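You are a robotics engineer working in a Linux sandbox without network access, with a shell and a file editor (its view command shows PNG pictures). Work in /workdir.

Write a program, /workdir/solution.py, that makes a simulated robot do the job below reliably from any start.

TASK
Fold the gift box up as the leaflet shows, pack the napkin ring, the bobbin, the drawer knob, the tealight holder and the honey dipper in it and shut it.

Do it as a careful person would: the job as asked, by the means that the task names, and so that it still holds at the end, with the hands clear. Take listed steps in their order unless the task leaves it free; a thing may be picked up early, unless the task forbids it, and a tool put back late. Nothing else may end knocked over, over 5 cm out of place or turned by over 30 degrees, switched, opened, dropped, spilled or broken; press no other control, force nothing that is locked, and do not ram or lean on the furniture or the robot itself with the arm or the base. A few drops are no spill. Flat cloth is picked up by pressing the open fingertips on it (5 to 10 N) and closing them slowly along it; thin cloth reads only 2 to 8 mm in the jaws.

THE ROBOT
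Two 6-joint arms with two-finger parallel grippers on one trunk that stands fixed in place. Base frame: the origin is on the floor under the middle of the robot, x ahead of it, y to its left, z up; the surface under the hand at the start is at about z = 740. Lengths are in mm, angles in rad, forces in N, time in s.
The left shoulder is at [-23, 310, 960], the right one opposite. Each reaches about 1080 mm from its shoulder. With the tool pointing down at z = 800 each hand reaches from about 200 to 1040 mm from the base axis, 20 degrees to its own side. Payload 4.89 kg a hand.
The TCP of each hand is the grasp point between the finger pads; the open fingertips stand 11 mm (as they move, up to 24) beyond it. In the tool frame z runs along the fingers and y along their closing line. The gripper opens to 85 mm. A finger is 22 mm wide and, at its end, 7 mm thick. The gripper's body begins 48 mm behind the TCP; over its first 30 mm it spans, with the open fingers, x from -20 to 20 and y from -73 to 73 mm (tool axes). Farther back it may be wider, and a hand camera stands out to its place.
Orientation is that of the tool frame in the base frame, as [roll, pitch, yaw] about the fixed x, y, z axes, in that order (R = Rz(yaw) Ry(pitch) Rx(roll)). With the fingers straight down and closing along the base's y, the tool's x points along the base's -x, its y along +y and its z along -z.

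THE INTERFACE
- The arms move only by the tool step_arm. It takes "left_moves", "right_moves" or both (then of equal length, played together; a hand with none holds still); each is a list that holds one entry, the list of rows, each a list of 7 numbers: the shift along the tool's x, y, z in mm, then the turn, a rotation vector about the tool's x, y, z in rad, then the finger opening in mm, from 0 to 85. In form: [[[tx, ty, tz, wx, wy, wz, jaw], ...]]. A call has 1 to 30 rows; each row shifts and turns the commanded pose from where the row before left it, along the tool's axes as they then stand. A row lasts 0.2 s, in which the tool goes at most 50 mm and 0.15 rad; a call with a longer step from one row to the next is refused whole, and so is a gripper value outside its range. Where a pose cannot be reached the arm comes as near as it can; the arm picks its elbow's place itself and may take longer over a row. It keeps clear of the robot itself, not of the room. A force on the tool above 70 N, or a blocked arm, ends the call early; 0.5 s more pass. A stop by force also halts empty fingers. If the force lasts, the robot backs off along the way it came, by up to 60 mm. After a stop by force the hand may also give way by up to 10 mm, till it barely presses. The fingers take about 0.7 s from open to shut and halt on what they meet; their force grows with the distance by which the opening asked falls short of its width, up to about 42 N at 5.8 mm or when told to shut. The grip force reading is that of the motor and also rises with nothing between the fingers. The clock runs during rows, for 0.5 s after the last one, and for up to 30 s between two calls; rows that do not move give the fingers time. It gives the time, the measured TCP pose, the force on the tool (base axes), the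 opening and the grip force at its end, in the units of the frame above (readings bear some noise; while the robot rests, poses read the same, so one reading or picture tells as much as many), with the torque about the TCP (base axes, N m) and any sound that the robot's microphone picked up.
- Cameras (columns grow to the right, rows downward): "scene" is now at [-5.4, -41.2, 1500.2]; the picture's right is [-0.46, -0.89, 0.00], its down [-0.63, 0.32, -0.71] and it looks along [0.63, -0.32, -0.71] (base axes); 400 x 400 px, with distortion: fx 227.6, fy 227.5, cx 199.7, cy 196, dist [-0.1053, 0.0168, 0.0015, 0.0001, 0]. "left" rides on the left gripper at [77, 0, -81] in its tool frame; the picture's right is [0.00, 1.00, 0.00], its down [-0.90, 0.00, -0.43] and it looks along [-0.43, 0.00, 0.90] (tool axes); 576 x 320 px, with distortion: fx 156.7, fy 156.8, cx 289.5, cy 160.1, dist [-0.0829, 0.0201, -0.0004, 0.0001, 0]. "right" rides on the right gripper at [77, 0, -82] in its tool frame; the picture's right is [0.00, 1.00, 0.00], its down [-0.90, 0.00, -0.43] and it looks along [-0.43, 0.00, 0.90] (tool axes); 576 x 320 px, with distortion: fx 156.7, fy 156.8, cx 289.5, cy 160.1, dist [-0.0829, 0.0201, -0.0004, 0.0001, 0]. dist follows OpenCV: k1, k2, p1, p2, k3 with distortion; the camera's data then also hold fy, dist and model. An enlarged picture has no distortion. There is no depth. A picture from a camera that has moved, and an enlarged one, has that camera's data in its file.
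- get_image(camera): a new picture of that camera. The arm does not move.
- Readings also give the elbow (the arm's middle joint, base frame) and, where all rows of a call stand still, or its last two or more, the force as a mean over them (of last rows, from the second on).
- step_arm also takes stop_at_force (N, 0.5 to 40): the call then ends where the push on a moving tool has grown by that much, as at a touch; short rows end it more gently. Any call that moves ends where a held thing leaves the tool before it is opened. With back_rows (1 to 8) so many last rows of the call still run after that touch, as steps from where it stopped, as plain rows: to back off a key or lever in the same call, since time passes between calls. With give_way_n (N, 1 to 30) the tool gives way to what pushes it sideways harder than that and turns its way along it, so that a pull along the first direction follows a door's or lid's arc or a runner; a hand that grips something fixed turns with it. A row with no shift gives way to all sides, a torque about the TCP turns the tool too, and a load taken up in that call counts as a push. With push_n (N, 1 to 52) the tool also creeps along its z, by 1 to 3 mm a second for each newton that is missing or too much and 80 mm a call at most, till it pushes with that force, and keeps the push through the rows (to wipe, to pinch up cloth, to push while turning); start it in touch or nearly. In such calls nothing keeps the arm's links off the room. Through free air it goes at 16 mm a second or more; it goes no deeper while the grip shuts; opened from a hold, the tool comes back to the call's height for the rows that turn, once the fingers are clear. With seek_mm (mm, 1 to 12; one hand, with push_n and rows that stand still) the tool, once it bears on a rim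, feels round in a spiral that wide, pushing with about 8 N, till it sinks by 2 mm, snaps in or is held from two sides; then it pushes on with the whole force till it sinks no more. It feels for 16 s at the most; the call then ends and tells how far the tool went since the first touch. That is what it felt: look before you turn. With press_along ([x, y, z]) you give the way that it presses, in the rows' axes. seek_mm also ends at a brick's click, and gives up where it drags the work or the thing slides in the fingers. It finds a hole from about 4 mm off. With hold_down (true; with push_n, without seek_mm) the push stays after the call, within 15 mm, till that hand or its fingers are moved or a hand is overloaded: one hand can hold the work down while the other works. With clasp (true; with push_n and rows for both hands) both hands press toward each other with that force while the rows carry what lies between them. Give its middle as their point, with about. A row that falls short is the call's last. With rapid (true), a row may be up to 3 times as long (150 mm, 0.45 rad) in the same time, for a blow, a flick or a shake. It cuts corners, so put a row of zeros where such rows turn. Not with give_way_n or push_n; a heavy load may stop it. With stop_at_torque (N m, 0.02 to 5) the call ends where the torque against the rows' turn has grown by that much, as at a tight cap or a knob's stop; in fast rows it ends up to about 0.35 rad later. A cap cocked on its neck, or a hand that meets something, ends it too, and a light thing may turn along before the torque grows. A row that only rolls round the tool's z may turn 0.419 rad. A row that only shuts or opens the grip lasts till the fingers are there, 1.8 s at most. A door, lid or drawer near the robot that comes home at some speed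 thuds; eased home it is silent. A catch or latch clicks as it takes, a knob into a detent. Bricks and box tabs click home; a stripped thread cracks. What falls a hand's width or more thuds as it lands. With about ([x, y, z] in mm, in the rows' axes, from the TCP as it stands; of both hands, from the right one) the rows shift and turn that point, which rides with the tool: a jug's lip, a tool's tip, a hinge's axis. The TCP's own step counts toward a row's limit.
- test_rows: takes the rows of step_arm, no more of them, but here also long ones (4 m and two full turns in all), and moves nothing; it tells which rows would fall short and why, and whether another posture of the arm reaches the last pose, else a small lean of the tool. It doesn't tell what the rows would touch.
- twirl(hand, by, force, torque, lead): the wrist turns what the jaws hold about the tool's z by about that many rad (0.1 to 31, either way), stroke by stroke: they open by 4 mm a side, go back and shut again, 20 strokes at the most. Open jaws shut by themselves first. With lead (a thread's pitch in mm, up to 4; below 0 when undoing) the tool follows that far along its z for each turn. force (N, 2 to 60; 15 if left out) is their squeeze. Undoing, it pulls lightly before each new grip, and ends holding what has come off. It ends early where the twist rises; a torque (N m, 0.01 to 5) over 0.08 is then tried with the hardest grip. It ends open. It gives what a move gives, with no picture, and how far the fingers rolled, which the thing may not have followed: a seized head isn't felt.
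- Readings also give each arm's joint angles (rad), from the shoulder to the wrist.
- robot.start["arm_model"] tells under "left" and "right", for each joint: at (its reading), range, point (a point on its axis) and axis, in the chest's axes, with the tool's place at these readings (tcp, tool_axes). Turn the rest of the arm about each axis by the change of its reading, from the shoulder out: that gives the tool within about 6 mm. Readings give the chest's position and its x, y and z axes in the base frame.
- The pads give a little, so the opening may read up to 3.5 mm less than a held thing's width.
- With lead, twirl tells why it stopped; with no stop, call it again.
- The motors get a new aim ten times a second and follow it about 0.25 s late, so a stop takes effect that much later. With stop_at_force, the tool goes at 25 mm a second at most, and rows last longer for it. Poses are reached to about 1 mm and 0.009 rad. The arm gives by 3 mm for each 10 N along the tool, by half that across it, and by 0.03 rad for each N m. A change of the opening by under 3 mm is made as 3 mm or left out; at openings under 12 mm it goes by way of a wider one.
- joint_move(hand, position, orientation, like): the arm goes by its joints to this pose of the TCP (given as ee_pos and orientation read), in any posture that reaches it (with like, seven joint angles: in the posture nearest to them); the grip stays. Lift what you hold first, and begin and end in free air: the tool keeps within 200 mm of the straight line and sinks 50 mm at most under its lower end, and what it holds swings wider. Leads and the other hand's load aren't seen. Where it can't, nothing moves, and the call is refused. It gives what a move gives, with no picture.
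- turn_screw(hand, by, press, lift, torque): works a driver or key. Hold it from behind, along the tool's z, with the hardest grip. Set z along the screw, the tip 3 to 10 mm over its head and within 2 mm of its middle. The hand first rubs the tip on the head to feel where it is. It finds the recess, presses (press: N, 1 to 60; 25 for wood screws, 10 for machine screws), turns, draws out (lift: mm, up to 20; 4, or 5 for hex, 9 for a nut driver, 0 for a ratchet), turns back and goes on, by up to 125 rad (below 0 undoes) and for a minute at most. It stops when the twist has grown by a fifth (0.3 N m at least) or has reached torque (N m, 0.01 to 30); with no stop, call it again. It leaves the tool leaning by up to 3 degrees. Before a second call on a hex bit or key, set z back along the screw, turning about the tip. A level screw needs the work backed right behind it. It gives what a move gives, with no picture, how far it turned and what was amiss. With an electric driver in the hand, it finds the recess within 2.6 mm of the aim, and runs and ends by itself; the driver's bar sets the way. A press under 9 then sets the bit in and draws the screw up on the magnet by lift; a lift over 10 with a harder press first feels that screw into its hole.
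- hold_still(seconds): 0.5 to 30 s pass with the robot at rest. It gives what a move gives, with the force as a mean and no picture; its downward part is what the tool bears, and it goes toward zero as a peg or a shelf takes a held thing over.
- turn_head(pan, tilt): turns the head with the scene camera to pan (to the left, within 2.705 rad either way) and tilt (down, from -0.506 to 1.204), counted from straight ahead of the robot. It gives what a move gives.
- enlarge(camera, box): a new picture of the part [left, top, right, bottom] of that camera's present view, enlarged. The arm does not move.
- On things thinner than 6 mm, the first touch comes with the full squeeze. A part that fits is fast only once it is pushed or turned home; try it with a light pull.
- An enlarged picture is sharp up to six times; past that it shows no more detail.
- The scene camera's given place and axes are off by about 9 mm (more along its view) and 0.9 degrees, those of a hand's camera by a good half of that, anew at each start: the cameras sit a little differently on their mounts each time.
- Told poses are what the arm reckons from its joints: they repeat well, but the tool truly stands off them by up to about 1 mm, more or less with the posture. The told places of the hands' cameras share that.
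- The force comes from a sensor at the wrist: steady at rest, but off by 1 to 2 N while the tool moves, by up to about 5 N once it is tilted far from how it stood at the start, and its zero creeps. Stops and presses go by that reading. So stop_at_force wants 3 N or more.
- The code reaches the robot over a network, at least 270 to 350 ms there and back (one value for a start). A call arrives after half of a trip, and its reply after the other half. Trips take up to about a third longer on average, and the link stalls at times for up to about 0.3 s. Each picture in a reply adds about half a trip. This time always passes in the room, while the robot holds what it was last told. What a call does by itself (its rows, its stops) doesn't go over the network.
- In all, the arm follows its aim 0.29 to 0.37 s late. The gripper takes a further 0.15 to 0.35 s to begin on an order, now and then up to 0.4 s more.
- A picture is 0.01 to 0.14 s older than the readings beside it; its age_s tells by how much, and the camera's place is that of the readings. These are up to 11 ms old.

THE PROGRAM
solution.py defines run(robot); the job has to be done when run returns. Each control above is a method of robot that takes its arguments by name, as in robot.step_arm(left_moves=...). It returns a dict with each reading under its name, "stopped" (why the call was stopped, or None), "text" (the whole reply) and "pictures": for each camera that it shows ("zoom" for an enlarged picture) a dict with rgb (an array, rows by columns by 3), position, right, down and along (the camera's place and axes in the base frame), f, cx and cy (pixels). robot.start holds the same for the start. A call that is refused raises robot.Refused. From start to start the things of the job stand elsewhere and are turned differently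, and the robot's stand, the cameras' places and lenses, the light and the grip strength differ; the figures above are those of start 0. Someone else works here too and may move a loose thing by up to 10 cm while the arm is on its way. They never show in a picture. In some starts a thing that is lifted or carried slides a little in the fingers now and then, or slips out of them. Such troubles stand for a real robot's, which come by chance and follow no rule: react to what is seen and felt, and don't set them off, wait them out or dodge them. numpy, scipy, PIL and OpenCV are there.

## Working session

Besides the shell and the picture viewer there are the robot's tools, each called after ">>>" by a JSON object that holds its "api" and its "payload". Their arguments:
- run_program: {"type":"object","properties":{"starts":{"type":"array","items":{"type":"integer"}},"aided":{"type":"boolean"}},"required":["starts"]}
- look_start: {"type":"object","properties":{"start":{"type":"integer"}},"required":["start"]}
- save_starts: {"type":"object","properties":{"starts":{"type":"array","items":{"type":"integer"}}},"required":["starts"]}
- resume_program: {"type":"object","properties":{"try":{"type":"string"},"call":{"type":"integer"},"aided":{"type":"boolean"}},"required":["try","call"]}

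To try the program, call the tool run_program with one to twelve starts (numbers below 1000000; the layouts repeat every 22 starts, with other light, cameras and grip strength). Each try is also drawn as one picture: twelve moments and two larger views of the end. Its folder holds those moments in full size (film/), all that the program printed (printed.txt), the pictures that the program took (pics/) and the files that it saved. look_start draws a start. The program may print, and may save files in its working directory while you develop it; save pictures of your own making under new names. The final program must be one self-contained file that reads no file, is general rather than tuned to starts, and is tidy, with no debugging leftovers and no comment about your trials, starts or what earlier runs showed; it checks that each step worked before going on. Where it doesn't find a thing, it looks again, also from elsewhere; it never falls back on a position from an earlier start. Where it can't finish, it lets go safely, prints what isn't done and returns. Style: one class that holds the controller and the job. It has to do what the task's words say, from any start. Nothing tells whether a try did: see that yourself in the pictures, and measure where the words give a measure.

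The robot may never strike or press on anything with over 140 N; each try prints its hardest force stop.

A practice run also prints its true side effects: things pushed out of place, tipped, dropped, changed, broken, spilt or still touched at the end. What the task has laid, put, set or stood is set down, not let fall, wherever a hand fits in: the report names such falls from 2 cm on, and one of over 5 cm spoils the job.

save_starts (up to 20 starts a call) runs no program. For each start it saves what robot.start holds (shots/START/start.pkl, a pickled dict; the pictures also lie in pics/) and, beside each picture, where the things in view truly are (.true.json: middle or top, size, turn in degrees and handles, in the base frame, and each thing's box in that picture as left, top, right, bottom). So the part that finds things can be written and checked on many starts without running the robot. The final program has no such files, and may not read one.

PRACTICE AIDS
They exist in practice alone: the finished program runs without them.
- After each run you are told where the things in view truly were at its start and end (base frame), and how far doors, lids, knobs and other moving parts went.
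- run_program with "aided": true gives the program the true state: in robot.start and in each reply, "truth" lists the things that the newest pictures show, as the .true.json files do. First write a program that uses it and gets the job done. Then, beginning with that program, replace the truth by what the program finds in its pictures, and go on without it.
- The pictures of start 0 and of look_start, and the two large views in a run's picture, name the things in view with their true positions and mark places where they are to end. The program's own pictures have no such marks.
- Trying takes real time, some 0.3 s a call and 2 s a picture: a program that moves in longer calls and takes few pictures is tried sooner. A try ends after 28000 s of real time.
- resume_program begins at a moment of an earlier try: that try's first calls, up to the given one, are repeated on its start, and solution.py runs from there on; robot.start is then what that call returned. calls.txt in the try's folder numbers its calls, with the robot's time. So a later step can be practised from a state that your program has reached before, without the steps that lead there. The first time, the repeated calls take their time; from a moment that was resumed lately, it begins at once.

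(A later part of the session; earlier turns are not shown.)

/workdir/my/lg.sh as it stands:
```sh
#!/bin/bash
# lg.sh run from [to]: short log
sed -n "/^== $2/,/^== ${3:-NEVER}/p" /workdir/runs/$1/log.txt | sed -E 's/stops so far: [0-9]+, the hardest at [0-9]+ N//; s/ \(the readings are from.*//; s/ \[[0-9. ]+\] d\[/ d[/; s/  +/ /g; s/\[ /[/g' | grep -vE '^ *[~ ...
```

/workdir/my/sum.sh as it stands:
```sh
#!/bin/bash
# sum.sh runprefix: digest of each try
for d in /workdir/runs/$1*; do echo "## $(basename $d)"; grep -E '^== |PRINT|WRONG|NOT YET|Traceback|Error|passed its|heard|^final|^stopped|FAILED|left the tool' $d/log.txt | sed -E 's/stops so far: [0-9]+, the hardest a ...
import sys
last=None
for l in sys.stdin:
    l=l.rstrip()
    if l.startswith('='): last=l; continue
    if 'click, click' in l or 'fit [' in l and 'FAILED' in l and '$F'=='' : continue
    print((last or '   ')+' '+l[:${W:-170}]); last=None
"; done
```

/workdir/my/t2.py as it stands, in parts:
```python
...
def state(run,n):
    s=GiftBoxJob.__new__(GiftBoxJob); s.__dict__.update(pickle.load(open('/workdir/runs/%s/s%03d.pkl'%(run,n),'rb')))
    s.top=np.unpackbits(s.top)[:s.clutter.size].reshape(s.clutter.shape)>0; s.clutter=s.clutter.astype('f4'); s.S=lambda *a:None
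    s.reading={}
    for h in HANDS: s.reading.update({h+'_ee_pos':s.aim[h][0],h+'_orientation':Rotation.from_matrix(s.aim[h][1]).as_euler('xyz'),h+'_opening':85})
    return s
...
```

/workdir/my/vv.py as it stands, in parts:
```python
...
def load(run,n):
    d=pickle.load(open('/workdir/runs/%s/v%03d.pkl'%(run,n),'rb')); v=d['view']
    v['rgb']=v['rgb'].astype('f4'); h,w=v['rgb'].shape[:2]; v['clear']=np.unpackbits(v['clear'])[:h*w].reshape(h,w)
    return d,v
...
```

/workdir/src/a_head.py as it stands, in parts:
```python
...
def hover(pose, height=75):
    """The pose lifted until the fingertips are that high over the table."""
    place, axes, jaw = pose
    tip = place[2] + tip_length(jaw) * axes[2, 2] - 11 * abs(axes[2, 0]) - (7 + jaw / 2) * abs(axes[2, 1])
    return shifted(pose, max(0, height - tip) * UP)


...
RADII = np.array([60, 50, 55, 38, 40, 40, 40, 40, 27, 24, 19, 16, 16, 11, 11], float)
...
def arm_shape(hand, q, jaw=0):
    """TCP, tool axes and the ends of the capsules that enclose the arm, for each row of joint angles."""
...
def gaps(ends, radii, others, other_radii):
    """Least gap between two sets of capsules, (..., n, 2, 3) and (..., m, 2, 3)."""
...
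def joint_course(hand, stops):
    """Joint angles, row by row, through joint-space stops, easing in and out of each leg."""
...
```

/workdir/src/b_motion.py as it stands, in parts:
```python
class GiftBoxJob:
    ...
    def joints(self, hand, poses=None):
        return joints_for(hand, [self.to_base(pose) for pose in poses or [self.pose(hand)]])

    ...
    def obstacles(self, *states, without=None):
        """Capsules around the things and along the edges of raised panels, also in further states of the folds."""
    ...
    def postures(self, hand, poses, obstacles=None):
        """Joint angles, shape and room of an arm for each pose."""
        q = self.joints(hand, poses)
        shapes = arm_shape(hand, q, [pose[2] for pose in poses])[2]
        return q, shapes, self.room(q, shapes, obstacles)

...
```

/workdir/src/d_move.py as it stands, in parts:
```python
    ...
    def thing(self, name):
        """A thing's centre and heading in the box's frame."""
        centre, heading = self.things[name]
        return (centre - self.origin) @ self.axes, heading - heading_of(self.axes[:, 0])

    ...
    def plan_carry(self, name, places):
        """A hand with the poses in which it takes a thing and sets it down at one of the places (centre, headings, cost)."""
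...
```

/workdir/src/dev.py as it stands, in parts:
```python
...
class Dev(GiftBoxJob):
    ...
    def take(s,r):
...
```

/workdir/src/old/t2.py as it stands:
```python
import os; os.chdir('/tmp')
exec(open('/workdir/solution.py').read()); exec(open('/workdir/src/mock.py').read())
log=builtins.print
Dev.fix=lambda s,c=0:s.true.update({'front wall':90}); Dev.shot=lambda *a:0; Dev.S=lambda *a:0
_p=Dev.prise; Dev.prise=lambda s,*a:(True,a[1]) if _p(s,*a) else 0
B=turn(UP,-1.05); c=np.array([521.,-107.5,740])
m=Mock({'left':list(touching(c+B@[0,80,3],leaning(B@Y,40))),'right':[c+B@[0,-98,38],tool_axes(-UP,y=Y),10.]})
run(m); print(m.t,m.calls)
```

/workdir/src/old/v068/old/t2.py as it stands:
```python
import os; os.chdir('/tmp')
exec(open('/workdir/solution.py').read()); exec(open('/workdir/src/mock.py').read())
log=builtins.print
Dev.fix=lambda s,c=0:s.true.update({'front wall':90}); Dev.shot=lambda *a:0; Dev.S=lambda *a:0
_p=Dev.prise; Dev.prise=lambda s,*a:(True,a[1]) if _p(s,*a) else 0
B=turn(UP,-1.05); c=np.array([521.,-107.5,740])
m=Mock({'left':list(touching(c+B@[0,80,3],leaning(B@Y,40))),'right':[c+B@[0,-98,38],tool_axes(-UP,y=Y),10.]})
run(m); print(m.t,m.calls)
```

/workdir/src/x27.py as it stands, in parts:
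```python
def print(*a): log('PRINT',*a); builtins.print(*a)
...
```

View /workdir/runs/074_start12/film.png

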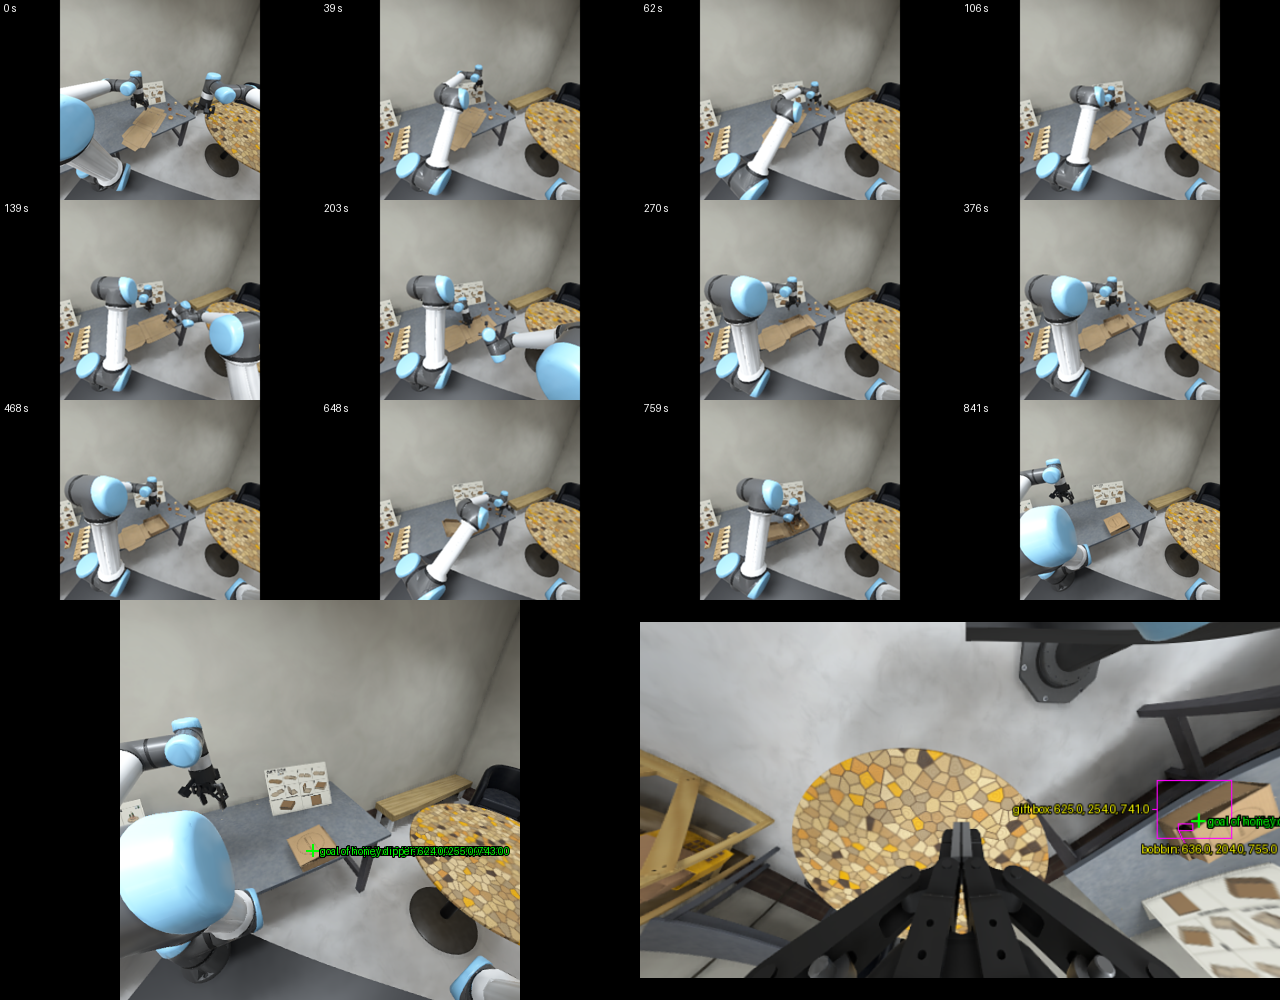

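```bash
cd /workdir; X='^NEVER' W=200 my/lg.sh 074_start12 "honey" "shut" | head -70; sed -n 275,284p runs/074_start12/calls.txt | cut -c1-200
```

```text
== honey dipper #239 t=640 cpu=24
refind honey dipper 1.9 [0.27310240676138975] #241 643.4 L [-19.1 -321. 104.8] F [0 -1 1] j47 d[-0.6 0.9] -0.1 BW=34
lifted #244 650.8 L [-18.6 -320.9 108.5] F [0 -1 0] j14 d[-0.6 0.9] -0.1 
down #247 659.2 L [0.7 63.8 28.4] F [0 0 1] j14 d[-0.8 0.9] -0.0 lid=-1
 fit [250] ok [(214, 223)] d[-1. 0.6] -0.1 | LBE 89(84)
set honey dipper [-0.8 -1.9 -3. ] #250 664.7 L [53.5 0.5 152.9] F [0 0 1] j85 d[-1. 0.6] -0.1 
== tealight holder #250 t=665 cpu=24
refind tealight holder 2.0 [0.31607527711335626] #252 668.2 L [81.8 -351.5 101.6] F [1 1 0] j79 d[-0.9 0.7] -0.2 
lifted #255 675.2 L [82.1 -351.4 111.3] F [0 1 0] j55 d[-0.9 0.7] -0.2 
down #258 683.7 L [-38.8 12.7 32.3] F [0 0 1] j55 d[-1. 0.6] -0.1 
 fit [261] ok [(177, 180)] d[-0.8 0.9] -0.0 | LBE 89(84)
set tealight holder [4.3 -0.4 -3. ] #261 689.9 L [51.7 -12.5 152.7] F [0 0 1] j85 d[-0.8 0.9] -0.0 
== napkin ring #261 t=690 cpu=25
refind napkin ring 2.4 [0.5737900028344322] #263 693.1 L [130.5 -272.6 102. ] F [0 0 1] j68 d[-0.7 0.9] -0.1 
lifted #266 700.5 L [131. -272.8 109.1] F [1 -1 0] j44 d[-0.7 0.9] -0.1 
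down #269 708.7 L [41.2 12.5 29.7] F [0 0 1] j44 d[-0.8 0.9] -0.0 
 fit [272] ok [(171, 175)] d[-0.9 0.7] -0.0 | LBE 89(84)
set napkin ring [-0.3 -0.6 -3. ] #272 714.3 L [51.7 -14. 153. ] F [0 0 1] j85 d[-0.9 0.7] -0.0 
== bobbin #272 t=714 cpu=26
refind bobbin 6.1 [1.6635325740432023] #274 717.9 L [191.8 -406.6 107.9] F [1 3 0] j57 d[-0.9 0.6] 0.0 
refind bobbin 0.8 [1.5352866547339494] #276 720.0 L [192.8 -412.2 108.1] F [1 2 1] j57 d[-0.9 0.6] 0.0 
lifted #279 727.1 L [193.4 -413.1 110.8] F [2 2 0] j33 d[-0.9 0.6] 0.0 
down #282 735.8 L [-26.3 -34.9 31.4] F [1 3 2] j33 d[-0.9 0.7] -0.0 BW=20
 fit [285] ok [(155, 168)] d[0.7 0.7] -0.4 | BW 33(20) LBE 89(83)
set bobbin [5. 1.1 -3. ] #285 742.1 L [52.7 -13.2 153.4] F [0 -1 0] j85 d[0.7 0.7] -0.4 
== drawer knob #285 t=742 cpu=27
refind drawer knob 3.3 [0.3477849180122776] #287 745.5 L [215.9 -311.3 107.4] F [1 1 1] j58 d[0.8 0.8] -0.4 
lifted #290 752.7 L [216.7 -311.7 111.3] F [0 1 0] j34 d[0.7 0.7] -0.4 
down #293 761.1 L [34.4 -41. 32.9] F [0 0 1] j34 d[0.7 0.7] -0.4 
 fit [296] ok [(155, 171)] d[0.8 0.8] -0.4 | BW 33(20) LBE 89(83)
set drawer knob [2.9 -1.5 -3. ] #296 766.7 L [52.2 -13.1 153.1] F [0 -1 0] j85 d[0.8 0.8] -0.4 
== shut #296 t=767 cpu=27
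275 720.0 s step_arm
276 720.3 s enlarge
277 721.8 s step_arm
278 724.2 s step_arm
279 727.1 s step_arm
280 729.9 s step_arm
281 733.6 s step_arm
282 735.8 s step_arm
283 739.7 s step_arm
284 742.1 s step_arm
```

```bash
cd /workdir/my; python3 vv.py r 074_start12 272 285 301 302; cat t2.py | head -40; cat dry2.py
```

```text
import sys,pickle,numpy as np,cv2
G={}
exec(''.join(open('/workdir/src/'+f).read() for f in ('a_head.py','a_see.py','b_motion.py','c_eyes.py','c_fold.py','d_move.py')),G)
globals().update(G)
np.set_printoptions(precision=1,suppress=True,linewidth=200)
def state(run,n):
    s=GiftBoxJob.__new__(GiftBoxJob); s.__dict__.update(pickle.load(open('/workdir/runs/%s/s%03d.pkl'%(run,n),'rb')))
    s.top=np.unpackbits(s.top)[:s.clutter.size].reshape(s.clutter.shape)>0; s.clutter=s.clutter.astype('f4'); s.S=lambda *a:None
    s.reading={}
    for h in HANDS: s.reading.update({h+'_ee_pos':s.aim[h][0],h+'_orientation':Rotation.from_matrix(s.aim[h][1]).as_euler('xyz'),h+'_opening':85})
    return s
def chart(s,zone=None,out='/workdir/my/a.png'):
    im=np.dstack([s.top*90]*3).astype('u1'); im[s.clutter<0]=(0,0,120)
    if zone is not None: im[zone>0]=(60,110,60)
    im[footprint(s.folds,s.origin,s.axes)>0]=(80,140,190); im=cv2.resize(im,None,fx=2,fy=2)
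    for n,p in s.things.items():
        e,r=capsule_of(n,*p); a,b=np.round(2*cell_of(e)).astype(int).tolist(); cv2.line(im,a,b,(255,255,255),int(r)); cv2.putText(im,n[:3],a,0,.5,(0,255,255))
    cv2.imwrite(out,im[:,100:900])
if __name__=='__main__':
    s=state('068_start3',18); s.things=pickle.load(open('/workdir/runs/068_start3/v040.pkl','rb'))['things']
    moves=s.blank_moves(); places=[(s.origin,s.axes)]+[p for m in moves for p in m[2]]; zone=np.max([footprint({},*p) for p in places],0)
    chart(s,zone); print(s.things)
    def carry(name,places):
        P=places(); print(name,len(P),[(s.origin+s.axes@p[0])[:2] for p in P[::6]]); print(s.plan_carry(name,P))
    s.carry=carry; w=s.workable
    def wk(h,ways,o=None):
        r=w(h,ways,o); print(h,len(ways),len(r)); return r
    s.workable=wk; s.clear_zone(zone)
"""Dry run of the whole job from a surveyed state."""
exec(open('/workdir/my/dry.py').read().split("def feas")[0])
import pickle,glob
class J(F):
    noise=0
    def refind(s,name,views,reach=45): return 0
    def find_things(s,names,views=()): raise Trouble('lost')
    def is_holding(s,hand): return True
    def carry(s,name,places): s.o.append('c'+name[0]); super().carry(name,places)
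    def drag_blank(s,shift):
        s.o.append('D%.0f'%np.linalg.norm(shift)); super().drag_blank(shift)
        s.origin=s.origin+s.noise*np.r_[s.rng.normal(size=2)*0.08*np.linalg.norm(shift),0]; s.axes=turn(UP,s.noise*s.rng.normal()*np.linalg.norm(shift)/30)@s.axes
    def swing_blank(s,p,a): s.o.append('S%.0f'%a); super().swing_blank(p,a)
    def inspect(s,guesses=(),y=80):
        super().inspect(guesses,y)
        for n in guesses:
            if 'ear' in n and s.folds[n]>0: s.folds[n]=80
def dry(run,seed=0):
    fs=sorted(glob.glob('/workdir/runs/%s/s0*.pkl'%run)); d=pickle.load(open(fs[1],'rb'))
    s=J(M()); s.o=[]; s.rng=np.random.default_rng(seed); s.noise=seed>0
    for k in ('origin','axes','edge','things'): setattr(s,k,d[k])
    s.origin=np.r_[s.origin[:2],740]
    s.top=np.unpackbits(d['top'])[:d['clutter'].size].reshape(d['clutter'].shape)>0; s.clutter=d['clutter'].astype('f4')
    for h in HANDS: s.robot.p[h]=list(s.to_base(s.resting(h)))
    s.reading=s.robot.rep(); s.aim={h:s.base_pose(h) for h in HANDS}
    for desc,step,panel in s.steps()[1:]:
        s.robot.worst=99; s.note=99; t=time.process_time(); k=''.join(w[0] for w in desc.split()[2:]).upper()
        try:
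            ok=step()
            if s.note<12 or s.robot.worst<8 or not ok or time.process_time()-t>6: s.o.append('%s%s%.0f/%.0f(%.0fs)'%(k,'' if ok else '!',s.note,s.robot.worst,time.process_time()-t))
        except (Trouble,AssertionError) as e:
            s.o.append('%s[%s]'%(k,str(e)[:40])); s.holder=None
            if panel: s.folds[panel]={'back wall':34,'lid flap':63}.get(panel,90)
            if panel=='front wall': s.folds.update({'wall top':90,'inner wall':90})
            for h in HANDS: s.robot.p[h]=list(s.to_base(s.resting(h)))
            s.reading=s.robot.rep(); s.aim={h:s.base_pose(h) for h in HANDS}
        if k=='RS': n,o=s.edge; s.o.append('| depth %.0f along %.0f skew %.0f |'%(s.origin@n-o,s.origin@np.cross(UP,n),heading_of(s.axes[:,0])-heading_of(n)))
    return 'edge %.1f %.0f '%(heading_of(s.edge[0]),s.edge[1])+' '.join(s.o)+' t=%.0f'%s.robot.t
if __name__=='__main__':
    for a in sys.argv[2:]:
        for seed in eval(sys.argv[1]): print(a,seed,dry(a,seed),flush=True)
```

View /workdir/my/a.png

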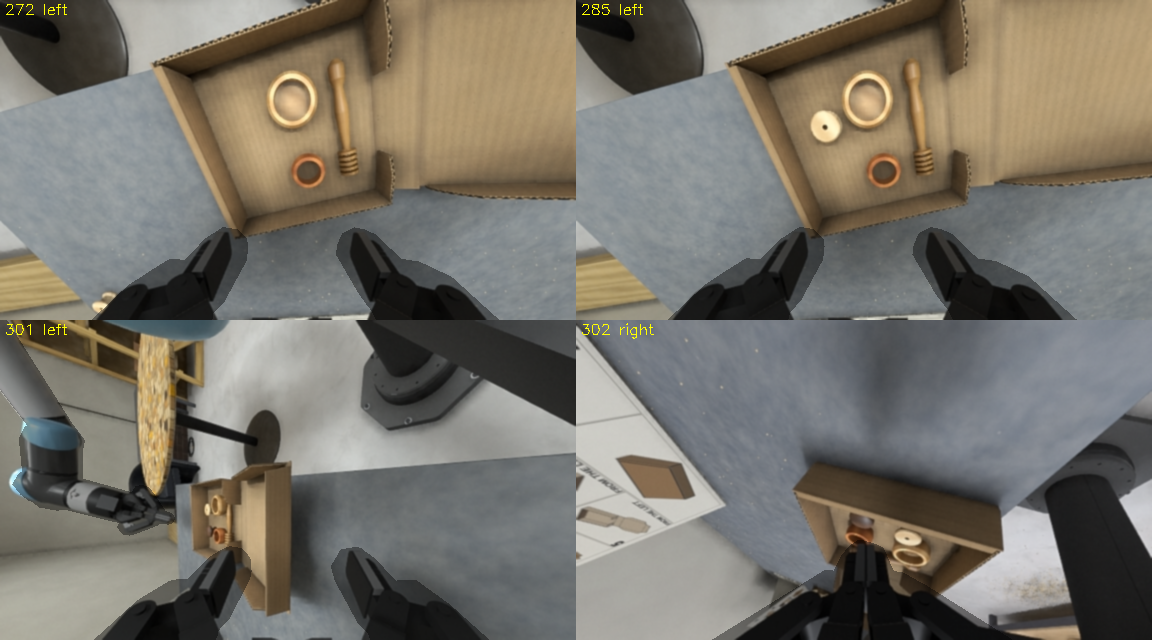

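```bash
cd /workdir/my; cat > t12.py <<'E'
exec(open('/workdir/my/t2.py').read().split("if __name__")[0])
s=state('074_start12',272); s.whim=0; s.dice=np.random.default_rng(0)
s.things=pickle.load(open('/workdir/runs/074_start12/v276.pkl','rb'))['things']
h,take,put,*_=s.plan_carry('bobbin',[(np.array([-28,-46,16.]),range(0,360,30),0)])
q,sh,_=s.postures(h,[take]); print(h,take[0],q)
for k in range(len(RADII)): print(k,gaps(sh[:,k:k+1],RADII[k:k+1],*s.obstacles(without='bobbin')),end='; ')
E
python3 t12.py; cd ..; echo; X='^NEVER' W=200 my/lg.sh 074_start4 "drawer knob" | head -40;  X='^ fit' W=200 my/lg.sh 074_start8 "survey" | head -30
```

```text
left [ 193.1 -412.9   27.1] [[ 0.1  1.5  0.5  2.7  1.5 -0. ]]
0 [232.4]; 1 [120.4]; 2 [103.]; 3 [68.1]; 4 [62.9]; 5 [78.7]; 6 [80.7]; 7 [48.1]; 8 [49.4]; 9 [91.7]; 10 [34.6]; 11 [97.3]; 12 [32.6]; 13 [96.4]; 14 [46.9]; 
== drawer knob #284 t=722 cpu=34
Traceback (most recent call last):
 File "solution.py", line 1786, in run
 s.run(); s.mark('end'); s.call('get_image',camera='scene'); s.shown={}; s.S('final')
 File "solution.py", line 1690, in run
 while steps and self.achieve(*steps[0][1:]):
 File "solution.py", line 1673, in achieve
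 if step():
 File "solution.py", line 1779, in g
 def g(): s.mark(label); return f()
 File "solution.py", line 1605, in pack
 self.plan_carry(name, places())
 File "solution.py", line 1369, in plan_carry
 for j, _, room, _ in self.workable(hand, [[hover(pose, 85), pose] for pose in sets], obstacles)]
 File "solution.py", line 700, in workable
 q, shapes, rooms = self.postures(hand, [pose for way in ways for pose in way], obstacles)
 File "solution.py", line 694, in postures
 shapes = arm_shape(hand, q, [pose[2] for pose in poses])[2]
 File "solution.py", line 276, in arm_shape
 return tcp, np.stack([x, y, z], -1), np.array(ends).transpose(2, 0, 1, 3)
ValueError: setting an array element with a sequence. The requested array has an inhomogeneous shape after 2 dimensions. The detected shape was (15, 2) + inhomogeneous part.
== survey #0 t=0 cpu=0
things [0.9 0.9 0.7 0.4 1.2] #22 38.9 L [-11.4 -329.9 257. ] F [1 0 0] j85 d[1.5 1.5] -0.1 
 found ('honey ', array([-2. , 1.3])) ('tealig', array([0.2, -1.2])) ('napkin', array([-0.2, -1.5])) ('bobbin', array([-0.5, -1.2])) ('drawer', array([1.1, -4.3]))
== right side #22 t=39 cpu=7
moves [('drag', array([-92.4, -128.1, -0. ])), ('swing', (-100, 7.419491391431393))] #22 38.9 L [-11.4 -329.9 257. ] F [1 0 0] j85 d[1.5 1.5] -0.1 
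moves [('swing', (-100, 16.16969361497732)), ('drag', array([10.5, 10.5, 0. ]))] #31 58.9 d[1.6 1.8] 0.1 
moves [('drag', array([4.9, 4.9, 0. ]))] #39 77.0 d[2. 1.6] -0.1 
moves [('drag', array([2.7, 2.7, 0. ]))] #48 90.6 d[2. 1.4] 0.0 
moves [] #57 104.8 d[2.1 1.1] 0.0 
plan left 1 spot [-50. -70.] az 240 tilt 35 room 24 cpu 0.8
held #60 116.2 L [161.3 0.4 100. ] F [0 0 0] j0 hold37 d[2.3 1.3] 0.0 
floor -3.8 #64 121.6 L [161.2 0.3 22.7] F [0 -1 1] j0 hold47 d[2.4 1.4] 0.0 
push #66 124.7 L [154.4 1.8 23.2] F [25 4 0] j0 hold48 d[0.9 1.8] 0.8 
t45 #67 126.9 L [135. 0. 50.4] F [0 0 1] j0 hold47 d[0.6 2. ] 1.0 RS=6
rest #68 128.8 L [160.9 -0.1 26.3] F [0 0 1] j0 hold48 d[0.6 2. ] 1.0 
push #70 132.1 L [153.2 1.1 24. ] F [25 4 2] j0 hold48 d[-0.2 2.3] 1.4 
t45 #71 134.2 L [138.4 0.7 53.6] F [13 4 6] j0 hold47 d[-0.3 2.2] 1.4 RS=49
rest #72 136.1 L [160. -0.5 26.9] F [0 0 1] j0 hold48 d[-0.2 2.1] 1.5 RS=21
top #73 141.9 L [73.2 -0.8 43.3] F [21 5 26] j0 hold47 d[0.1 2.1] 1.6 RBE=-40 RS=152 RFE=-41
back #75 155.4 L [130. -0.2 115. ] F [0 0 0] j0 hold47 d[-0.1 1.8] 1.7 RBE=-45 RS=96 RFE=-45
== left side #78 t=162 cpu=9
plan right 9 spot [20. 70.] az 0 tilt 25 room 24 cpu 1.0
held #81 173.5 hold41 R [-183.9 4.1 99.6] F [1 -2 1] j0 d[2.2 1.3] -0.1 
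top #84 181.4 hold44 R [-70.6 -0.4 42.2] F [-23 -10 23] j0 d[6.1 -0. ] 0.8 LBE=-32 LS=149 LFE=-32
back #86 196.0 hold46 R [-141.2 5.4 115.5] F [1 -3 1] j0 d[6.2 -0.1] 0.8 LBE=-42 LS=95 LFE=-42
== right front ear #89 t=203 cpu=10
plan left 0 spot [-40. 70.] az 180 tilt 25 room 24 cpu 0.5
held #93 217.0 L [62.6 -27.7 99.7] F [0 0 0] j0 hold30 d[2.9 1.2] 0.0 
top #97 227.7 L [59.4 -72.1 41. ] F [-1 0 1] j0 hold34 d[3.5 1.1] -0.2 RS=88 RFE=141
off #98 232.6 L [127.7 -69.5 97.8] F [0 0 0] j0 hold34 d[3.8 1.1] -0.2 RS=92 RFE=72
```

```bash
cd /workdir; my/sum.sh 074_start4; grep -B3 -A3 'not where' runs/074_start4/log.txt | cut -c1-220 | head -60; grep -n '^==' runs/074_start8/log.txt | head -30
```

```text
## 074_start4
=right front ear#85  WRONG {'right front ear': (91, 73.8)}
=front wall#129 PRINT Trying again: the box is not where it was.
=right lid wing#165 PRINT Trying again: the box is not where it was.
=lid flap#191 PRINT Trying again: the box is not where it was.
=drawer knob#284 Traceback (most recent call last):
    ValueError: setting an array element with a sequence. The requested array has an inhomogeneous shape after 2 dimensions. The detected shape was (15, 2) + inhomogeneous pa
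plan right 0 spot [ 0. 75.] az 80 tilt 35 room 24 cpu 1.3
held     #132 340.7 hold36 R [   0.1 -220.9  100.7] F [ 1 -1  1] j0 d[-1.4  0. ] -0.1 
   fit [133, 134] FAILED [(109, 257), (83, 119)] [1.  1.  0.1] d[-1.4  0. ] -0.1 | LBE 91(84) RFE 91(74) LFE 80(76)
PRINT Trying again: the box is not where it was.
   fit [138] ok [(223, 247)] [1.5 1.5 0.1] d[-0.7  0.9] -0.0 FW -1(0)+-1.3 | LBE 91(84) RFE 91(74) LFE 80(76)
   fit [138] ok [(224, 246)] [1.5 1.5 0.1] d[-0.7  0.9] -0.0 FW -1(0)+-1.3 | LBE 91(84) RFE 91(74) LFE 80(76)
== front wall  #138 t=348 cpu=18
--
plan left 1 spot [-50. 185.] az 300 tilt 35 room 24 cpu 1.4
held     #168 444.6 L [149.9 250.  101.6] F [1 1 1] j0 hold42 d[-1.4 -0.2] -0.1  tab [7.5 0.1]
   fit [169, 170] FAILED [(137, 141), (109, 242)] [1.  1.  0.1] d[-1.4 -0.2] -0.1 | LBE 91(84) WT 90(95) IW 90(84)
PRINT Trying again: the box is not where it was.
   fit [174] ok [(385, 386)] [1.6 1.5 0.2] d[0.6 0.5] -0.1 RW -0(0)+-2.3 | LBE 91(84) WT 90(95) IW 90(84)
   fit [174] ok [(380, 381)] [1.6 1.5 0.2] d[0.5 0.5] -0.1 RW -0(0)+-2.3 | LBE 91(84) WT 90(95) IW 90(84)
== right lid wing  #174 t=452 cpu=22
--
plan left 1 spot [ 20. 185.] az 280 tilt 35 room 24 cpu 1.4
held     #194 510.0 L [ -0.6 399.9 101.8] F [1 0 0] j0 hold44 d[0.7 0.9] -0.1 
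   fit [195, 196] FAILED [(112, 120), (21, 148)] [1.6 1.1 0.2] d[0.8 0.9] -0.1 | LBE 91(84) WT 90(95) IW 90(84)
PRINT Trying again: the box is not where it was.
   fit [200] ok [(272, 274)] [1.7 1.5 0.2] d[0.1 0.8] -0.1 flap 1(0)+-4.2 | LBE 91(84) WT 90(95) IW 90(84)
   fit [200] ok [(273, 275)] [1.7 1.5 0.2] d[0.1 0.8] -0.1 flap 1(0)+-4.2 | LBE 91(84) WT 90(95) IW 90(84)
== lid flap  #200 t=517 cpu=26
1:== survey  #0 t=0 cpu=0
5:== right side  #22 t=39 cpu=7
33:== left side  #78 t=162 cpu=9
41:== right front ear  #89 t=203 cpu=10
49:== left front ear  #102 t=242 cpu=11
57:== right back ear  #113 t=277 cpu=14
65:== left back ear  #124 t=311 cpu=15
73:== front wall  #135 t=346 cpu=15
97:== right lid wing  #164 t=430 cpu=17
109:== lid flap  #181 t=473 cpu=18
121:== left lid wing  #197 t=512 cpu=20
128:== left lid wing  #206 t=534 cpu=21
135:== back wall  #215 t=566 cpu=22
144:== honey dipper  #227 t=602 cpu=23
160:== honey dipper  #248 t=632 cpu=25
185:== honey dipper  #287 t=695 cpu=28
203:== honey dipper  #310 t=727 cpu=30
218:== honey dipper  #329 t=753 cpu=32
239:== honey dipper  #359 t=803 cpu=35
264:== honey dipper  #398 t=870 cpu=38
282:== end  #422 t=910 cpu=40
```

```bash
cd /workdir/my; cat >> t12.py <<'E'
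print()
for pose in (put,hover(put,85)):
    q2,sh,_=s.postures(h,[pose]); print(pose[0],pose[1][:,2],[round(float(gaps(sh[:,k:k+1],RADII[k:k+1],*s.obstacles(without='bobbin'))[0])) for k in range(15)])
q=s.joints(h,[hover(take,85)])[0]
c=joint_course(h,[q,q2[0]]); sh=arm_shape(h,c,33)[2]
print([round(float(gaps(sh[:,k:k+1],RADII[k:k+1],*s.obstacles(without='bobbin')).min())) for k in range(15)])
E
python3 t12.py; python3 vv.py t 074_start4 133 134 169 170 195 196; cd ..;  X='^ fit' W=200 my/lg.sh 074_start8 "honey" | head -24
```

```text
left [ 193.1 -412.9   27.1] [[ 0.1  1.5  0.5  2.7  1.5 -0. ]]
0 [232.4]; 1 [120.4]; 2 [103.]; 3 [68.1]; 4 [62.9]; 5 [78.7]; 6 [80.7]; 7 [48.1]; 8 [49.4]; 9 [91.7]; 10 [34.6]; 11 [97.3]; 12 [32.6]; 13 [96.4]; 14 [46.9]; 
[-26.2 -34.   30.1] [-0.1 -0.7 -0.7] [221, 208, 312, -35, -26, -7, 60, 16, 3, 68, 18, 1, 18, 4, 21]
[-26.2 -34.  108.8] [-0.1 -0.7 -0.7] [221, 234, 374, 23, 21, 58, 130, 93, 61, 146, 89, 68, 83, 57, 58]
[221, 150, 152, 23, 21, 58, 111, 73, 39, 130, 78, 50, 50, 33, 34]
== honey dipper #227 t=602 cpu=23
refind honey dipper inf [] #229 605.9 L [223. -408.2 115.8] F [2 -1 0] j47 d[2.1 1.6] -0.1 BW=34
things [0.6] #231 608.2 L [124.2 -329.7 218.8] F [1 -1 0] j85 d[2.1 1.6] -0.1 
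 found ('honey ', array([-0.6, -0.2]))
refind honey dipper inf [] #233 611.0 L [222.8 -410.4 115.3] F [1 -2 0] j47 d[2.1 1.6] -0.1 
things [0.7] #235 613.5 L [123.9 -331.9 218.9] F [1 -1 0] j85 d[2.1 1.6] -0.1 
 found ('honey ', array([-0.9, -0.6]))
refind honey dipper inf [] #237 616.0 L [222.1 -410.6 115.1] F [1 -2 -1] j47 d[2.1 1.6] -0.1 
things [0.6] #239 618.4 L [122.8 -331.7 218.8] F [1 -2 -1] j85 d[2.1 1.6] -0.1 
 found ('honey ', array([-1. , -0.6]))
refind honey dipper inf [] #241 621.1 L [222. -410.6 115.3] F [1 -2 0] j47 d[2.1 1.6] -0.1 
things [0.8] #243 623.3 L [123.2 -331.6 219.3] F [1 -1 0] j85 d[2.1 1.6] -0.1 
 found ('honey ', array([0.7, -1.5]))
refind honey dipper 14.8 [2.1271806719450757] #245 625.9 L [230.4 -409.2 118.4] F [1 -1 0] j47 d[2.1 1.6] -0.1 
PRINT Trying again: the honey dipper could not be taken up.
== honey dipper #248 t=632 cpu=25
refind honey dipper 14.0 [1.0252895178274795] #250 635.6 L [244.3 -406.5 118.9] F [1 -1 0] j47 d[1.9 1.1] -0.2 
refind honey dipper 3.5 [1.3802067254738815, 8.139864943676264] #252 637.8 L [221.7 -410.3 116.8] F [1 -1 0] j47 d[1.9 1.1] -0.2 
 ! 644.7 stopped in row 6 (left hand): the held thing left the tool; the commanded pose is now the measured one
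lifted #257 647.1 L [221.8 -409.5 110. ] F [1 -2 0] j0 d[1.9 1.1] -0.2 
things [0.9] #259 649.1 L [303.8 -256.6 224.9] F [0 0 -1] j85 d[1.9 1.1] -0.2 
 found ('honey ', array([-2.4, -0.6]))
refind honey dipper 2.0 [0.7384210778131466] #261 652.0 L [258.1 -406.1 118.6] F [1 -1 -1] j47 d[1.9 1.1] -0.2 
 ! 658.6 stopped in row 5 (left hand): the held thing left the tool; the commanded pose is now the measured one
```

View /workdir/my/a.png

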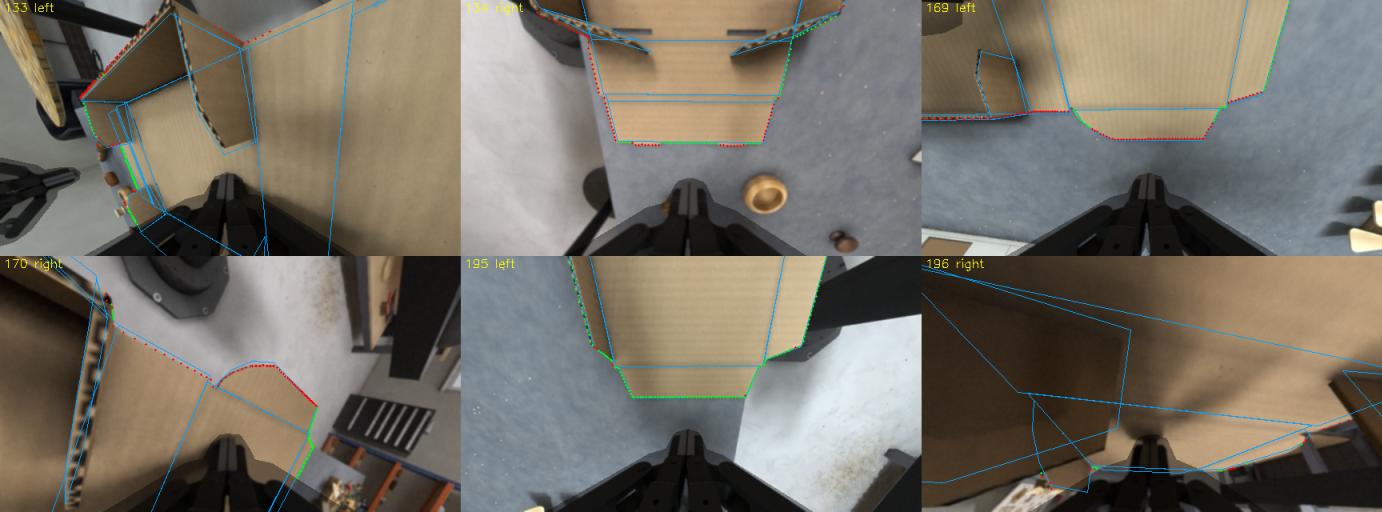

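```bash
cd /workdir/my; X='^NEVER' W=200 ./lg.sh 074_start4 "honey" "drawer" | head -50; python3 vv.py r 074_start4 $(ls ../runs/074_start4/v*.pkl | tail -1 | sed 's/.*v//; s/.pkl//') 074_start8 229 231 252; python3 - <<'E'
exec(open('/workdir/my/t2.py').read().split("if __name__")[0])
s=state('074_start4',284)
for n in s.things: print(n,s.thing(n))
s=state('074_start8',227)
for n in s.things: print(n,s.thing(n),s.things[n])
d=pickle.load(open('/workdir/runs/074_start8/v229.pkl','rb')); print(d['truth']['honey dipper'])
E
```

```text
== honey dipper #238 t=620 cpu=30
refind honey dipper 2.4 [0.422852312017095] #240 623.5 R [-0.1 -345.5 106. ] F [2 0 1] j47 d[-1.7 0. ] -0.1 BW=33
lifted #243 631.0 R [-0.2 -345.3 108.5] F [1 0 0] j14 d[-1.7 0. ] -0.1 
down #246 639.5 R [0.3 63.7 28.2] F [2 0 1] j14 d[-1.6 0.1] -0.1 lid=-1
 fit [249] ok [(156, 163)] d[-1.9 -0.3] 0.0 | LBE 91(85) WT 90(95) IW 90(84)
set honey dipper [3.1 -6.4 -3. ] #249 645.6 R [53.4 -0.2 152.8] F [1 1 1] j85 d[-1.9 -0.3] 0.0 
== tealight holder #249 t=646 cpu=31
refind tealight holder 3.3 [0.47079418267888756] #251 648.8 R [112.4 -272.3 97.5] F [1 0 0] j79 d[-1.9 -0.3] 0.0 
lifted #254 655.9 R [112.3 -271. 108.2] F [1 0 0] j55 d[-1.9 -0.3] 0.0 
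down #257 664.1 R [-41.6 -1.9 28.8] F [2 0 1] j55 d[-1.9 -0.3] 0.0 
 fit [260] ok [(163, 168)] d[-2.1 -0.2] -0.0 | LBE 91(85) WT 90(95) IW 90(84)
set tealight holder [3.5 -3. -3. ] #260 669.9 R [52.8 -0.4 152.8] F [1 0 1] j85 d[-2.1 -0.2] -0.0 
== napkin ring #260 t=670 cpu=32
refind napkin ring 4.3 [0.6609099635516115] #262 673.2 R [80.3 -373.1 100.7] F [1 0 0] j68 d[-2.1 -0.2] 0.0 
refind napkin ring 0.6 [0.6486032730704658] #264 675.3 R [85.4 -373.7 101.7] F [1 0 1] j68 d[-2.1 -0.2] 0.0 
lifted #267 682.6 R [85.5 -373.9 108.9] F [1 0 1] j44 d[-2.1 -0.2] 0.0 
down #270 690.8 R [41.4 0.2 29.5] F [1 0 1] j44 d[-2.1 -0.2] -0.0 
 fit [273] ok [(137, 145)] d[-2.4 -1.3] -0.0 | LBE 91(85) WT 90(95) IW 90(84)
set napkin ring [-0.7 -3.6 -3. ] #273 696.3 R [51.7 12.5 153.2] F [1 0 0] j85 d[-2.4 -1.3] -0.0 
== bobbin #273 t=696 cpu=33
refind bobbin 2.8 [0.5461257975434075] #275 700.0 R [230.8 -459.6 102.9] F [1 -1 1] j57 d[-2.4 -1.2] -0.0 
lifted #278 707.6 R [231. -458.7 107.5] F [1 -1 1] j33 d[-2.4 -1.2] -0.0 
down #281 716.5 R [-3.8 -45.3 27.7] F [2 0 1] j33 d[-2.4 -1.3] 0.0 
 fit [284] ok [(155, 167)] d[-1.9 0.4] -0.1 | LBE 91(85) WT 90(95) IW 90(84)
set bobbin [1.8 1.4 -3. ] #284 722.1 R [51.1 -12.1 153. ] F [1 0 1] j85 d[-1.9 0.4] -0.1 
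== drawer knob #284 t=722 cpu=34
drawer knob (array([ 268.6, -364.5,   13. ]), np.float64(132.01578555015115))
honey dipper (array([ 3.1, 58.2, 13. ]), np.float64(177.01578555015115))
tealight holder (array([-38.3,  -4.3,  13. ]), np.float64(132.01578555015115))
napkin ring (array([41.8, -2. , 13. ]), np.float64(168.88568148520974))
bobbin (array([ -2.2, -44.6,  13. ]), np.float64(87.01578555015115))
honey dipper (array([ 275.3, -416.2,   13. ]), np.float64(-1.670120340899544)) (array([1082. ,  186.3,  753.3]), 45.0)
tealight holder (array([ -33.2, -340.5,   13. ]), np.float64(22.773834126873894)) (array([815.2,  13.8, 753.3]), 69.44395446777344)
napkin ring (array([ 278.5, -307. ,   13. ]), np.float64(133.32987965910047)) (array([1004.8,  263.5,  753.3]), 180.0)
bobbin (array([ 218.6, -249. ,   13. ]), np.float64(133.32987965910047)) (array([921.5, 259.8, 753.3]), 180.0)
drawer knob (array([  80.1, -379.1,   13. ]), np.float64(33.86755360929577)) (array([921.1,  69.7, 753.3]), 80.53767395019531)
{'name': 'honey dipper', 'centre': [1084.0, 185.0, 751.0], 'size': [123.0, 23.0, 23.0], 'yaw': 48.0, 'tilt': 0, 'foot_top_z': [740.0, 763.0]}
```

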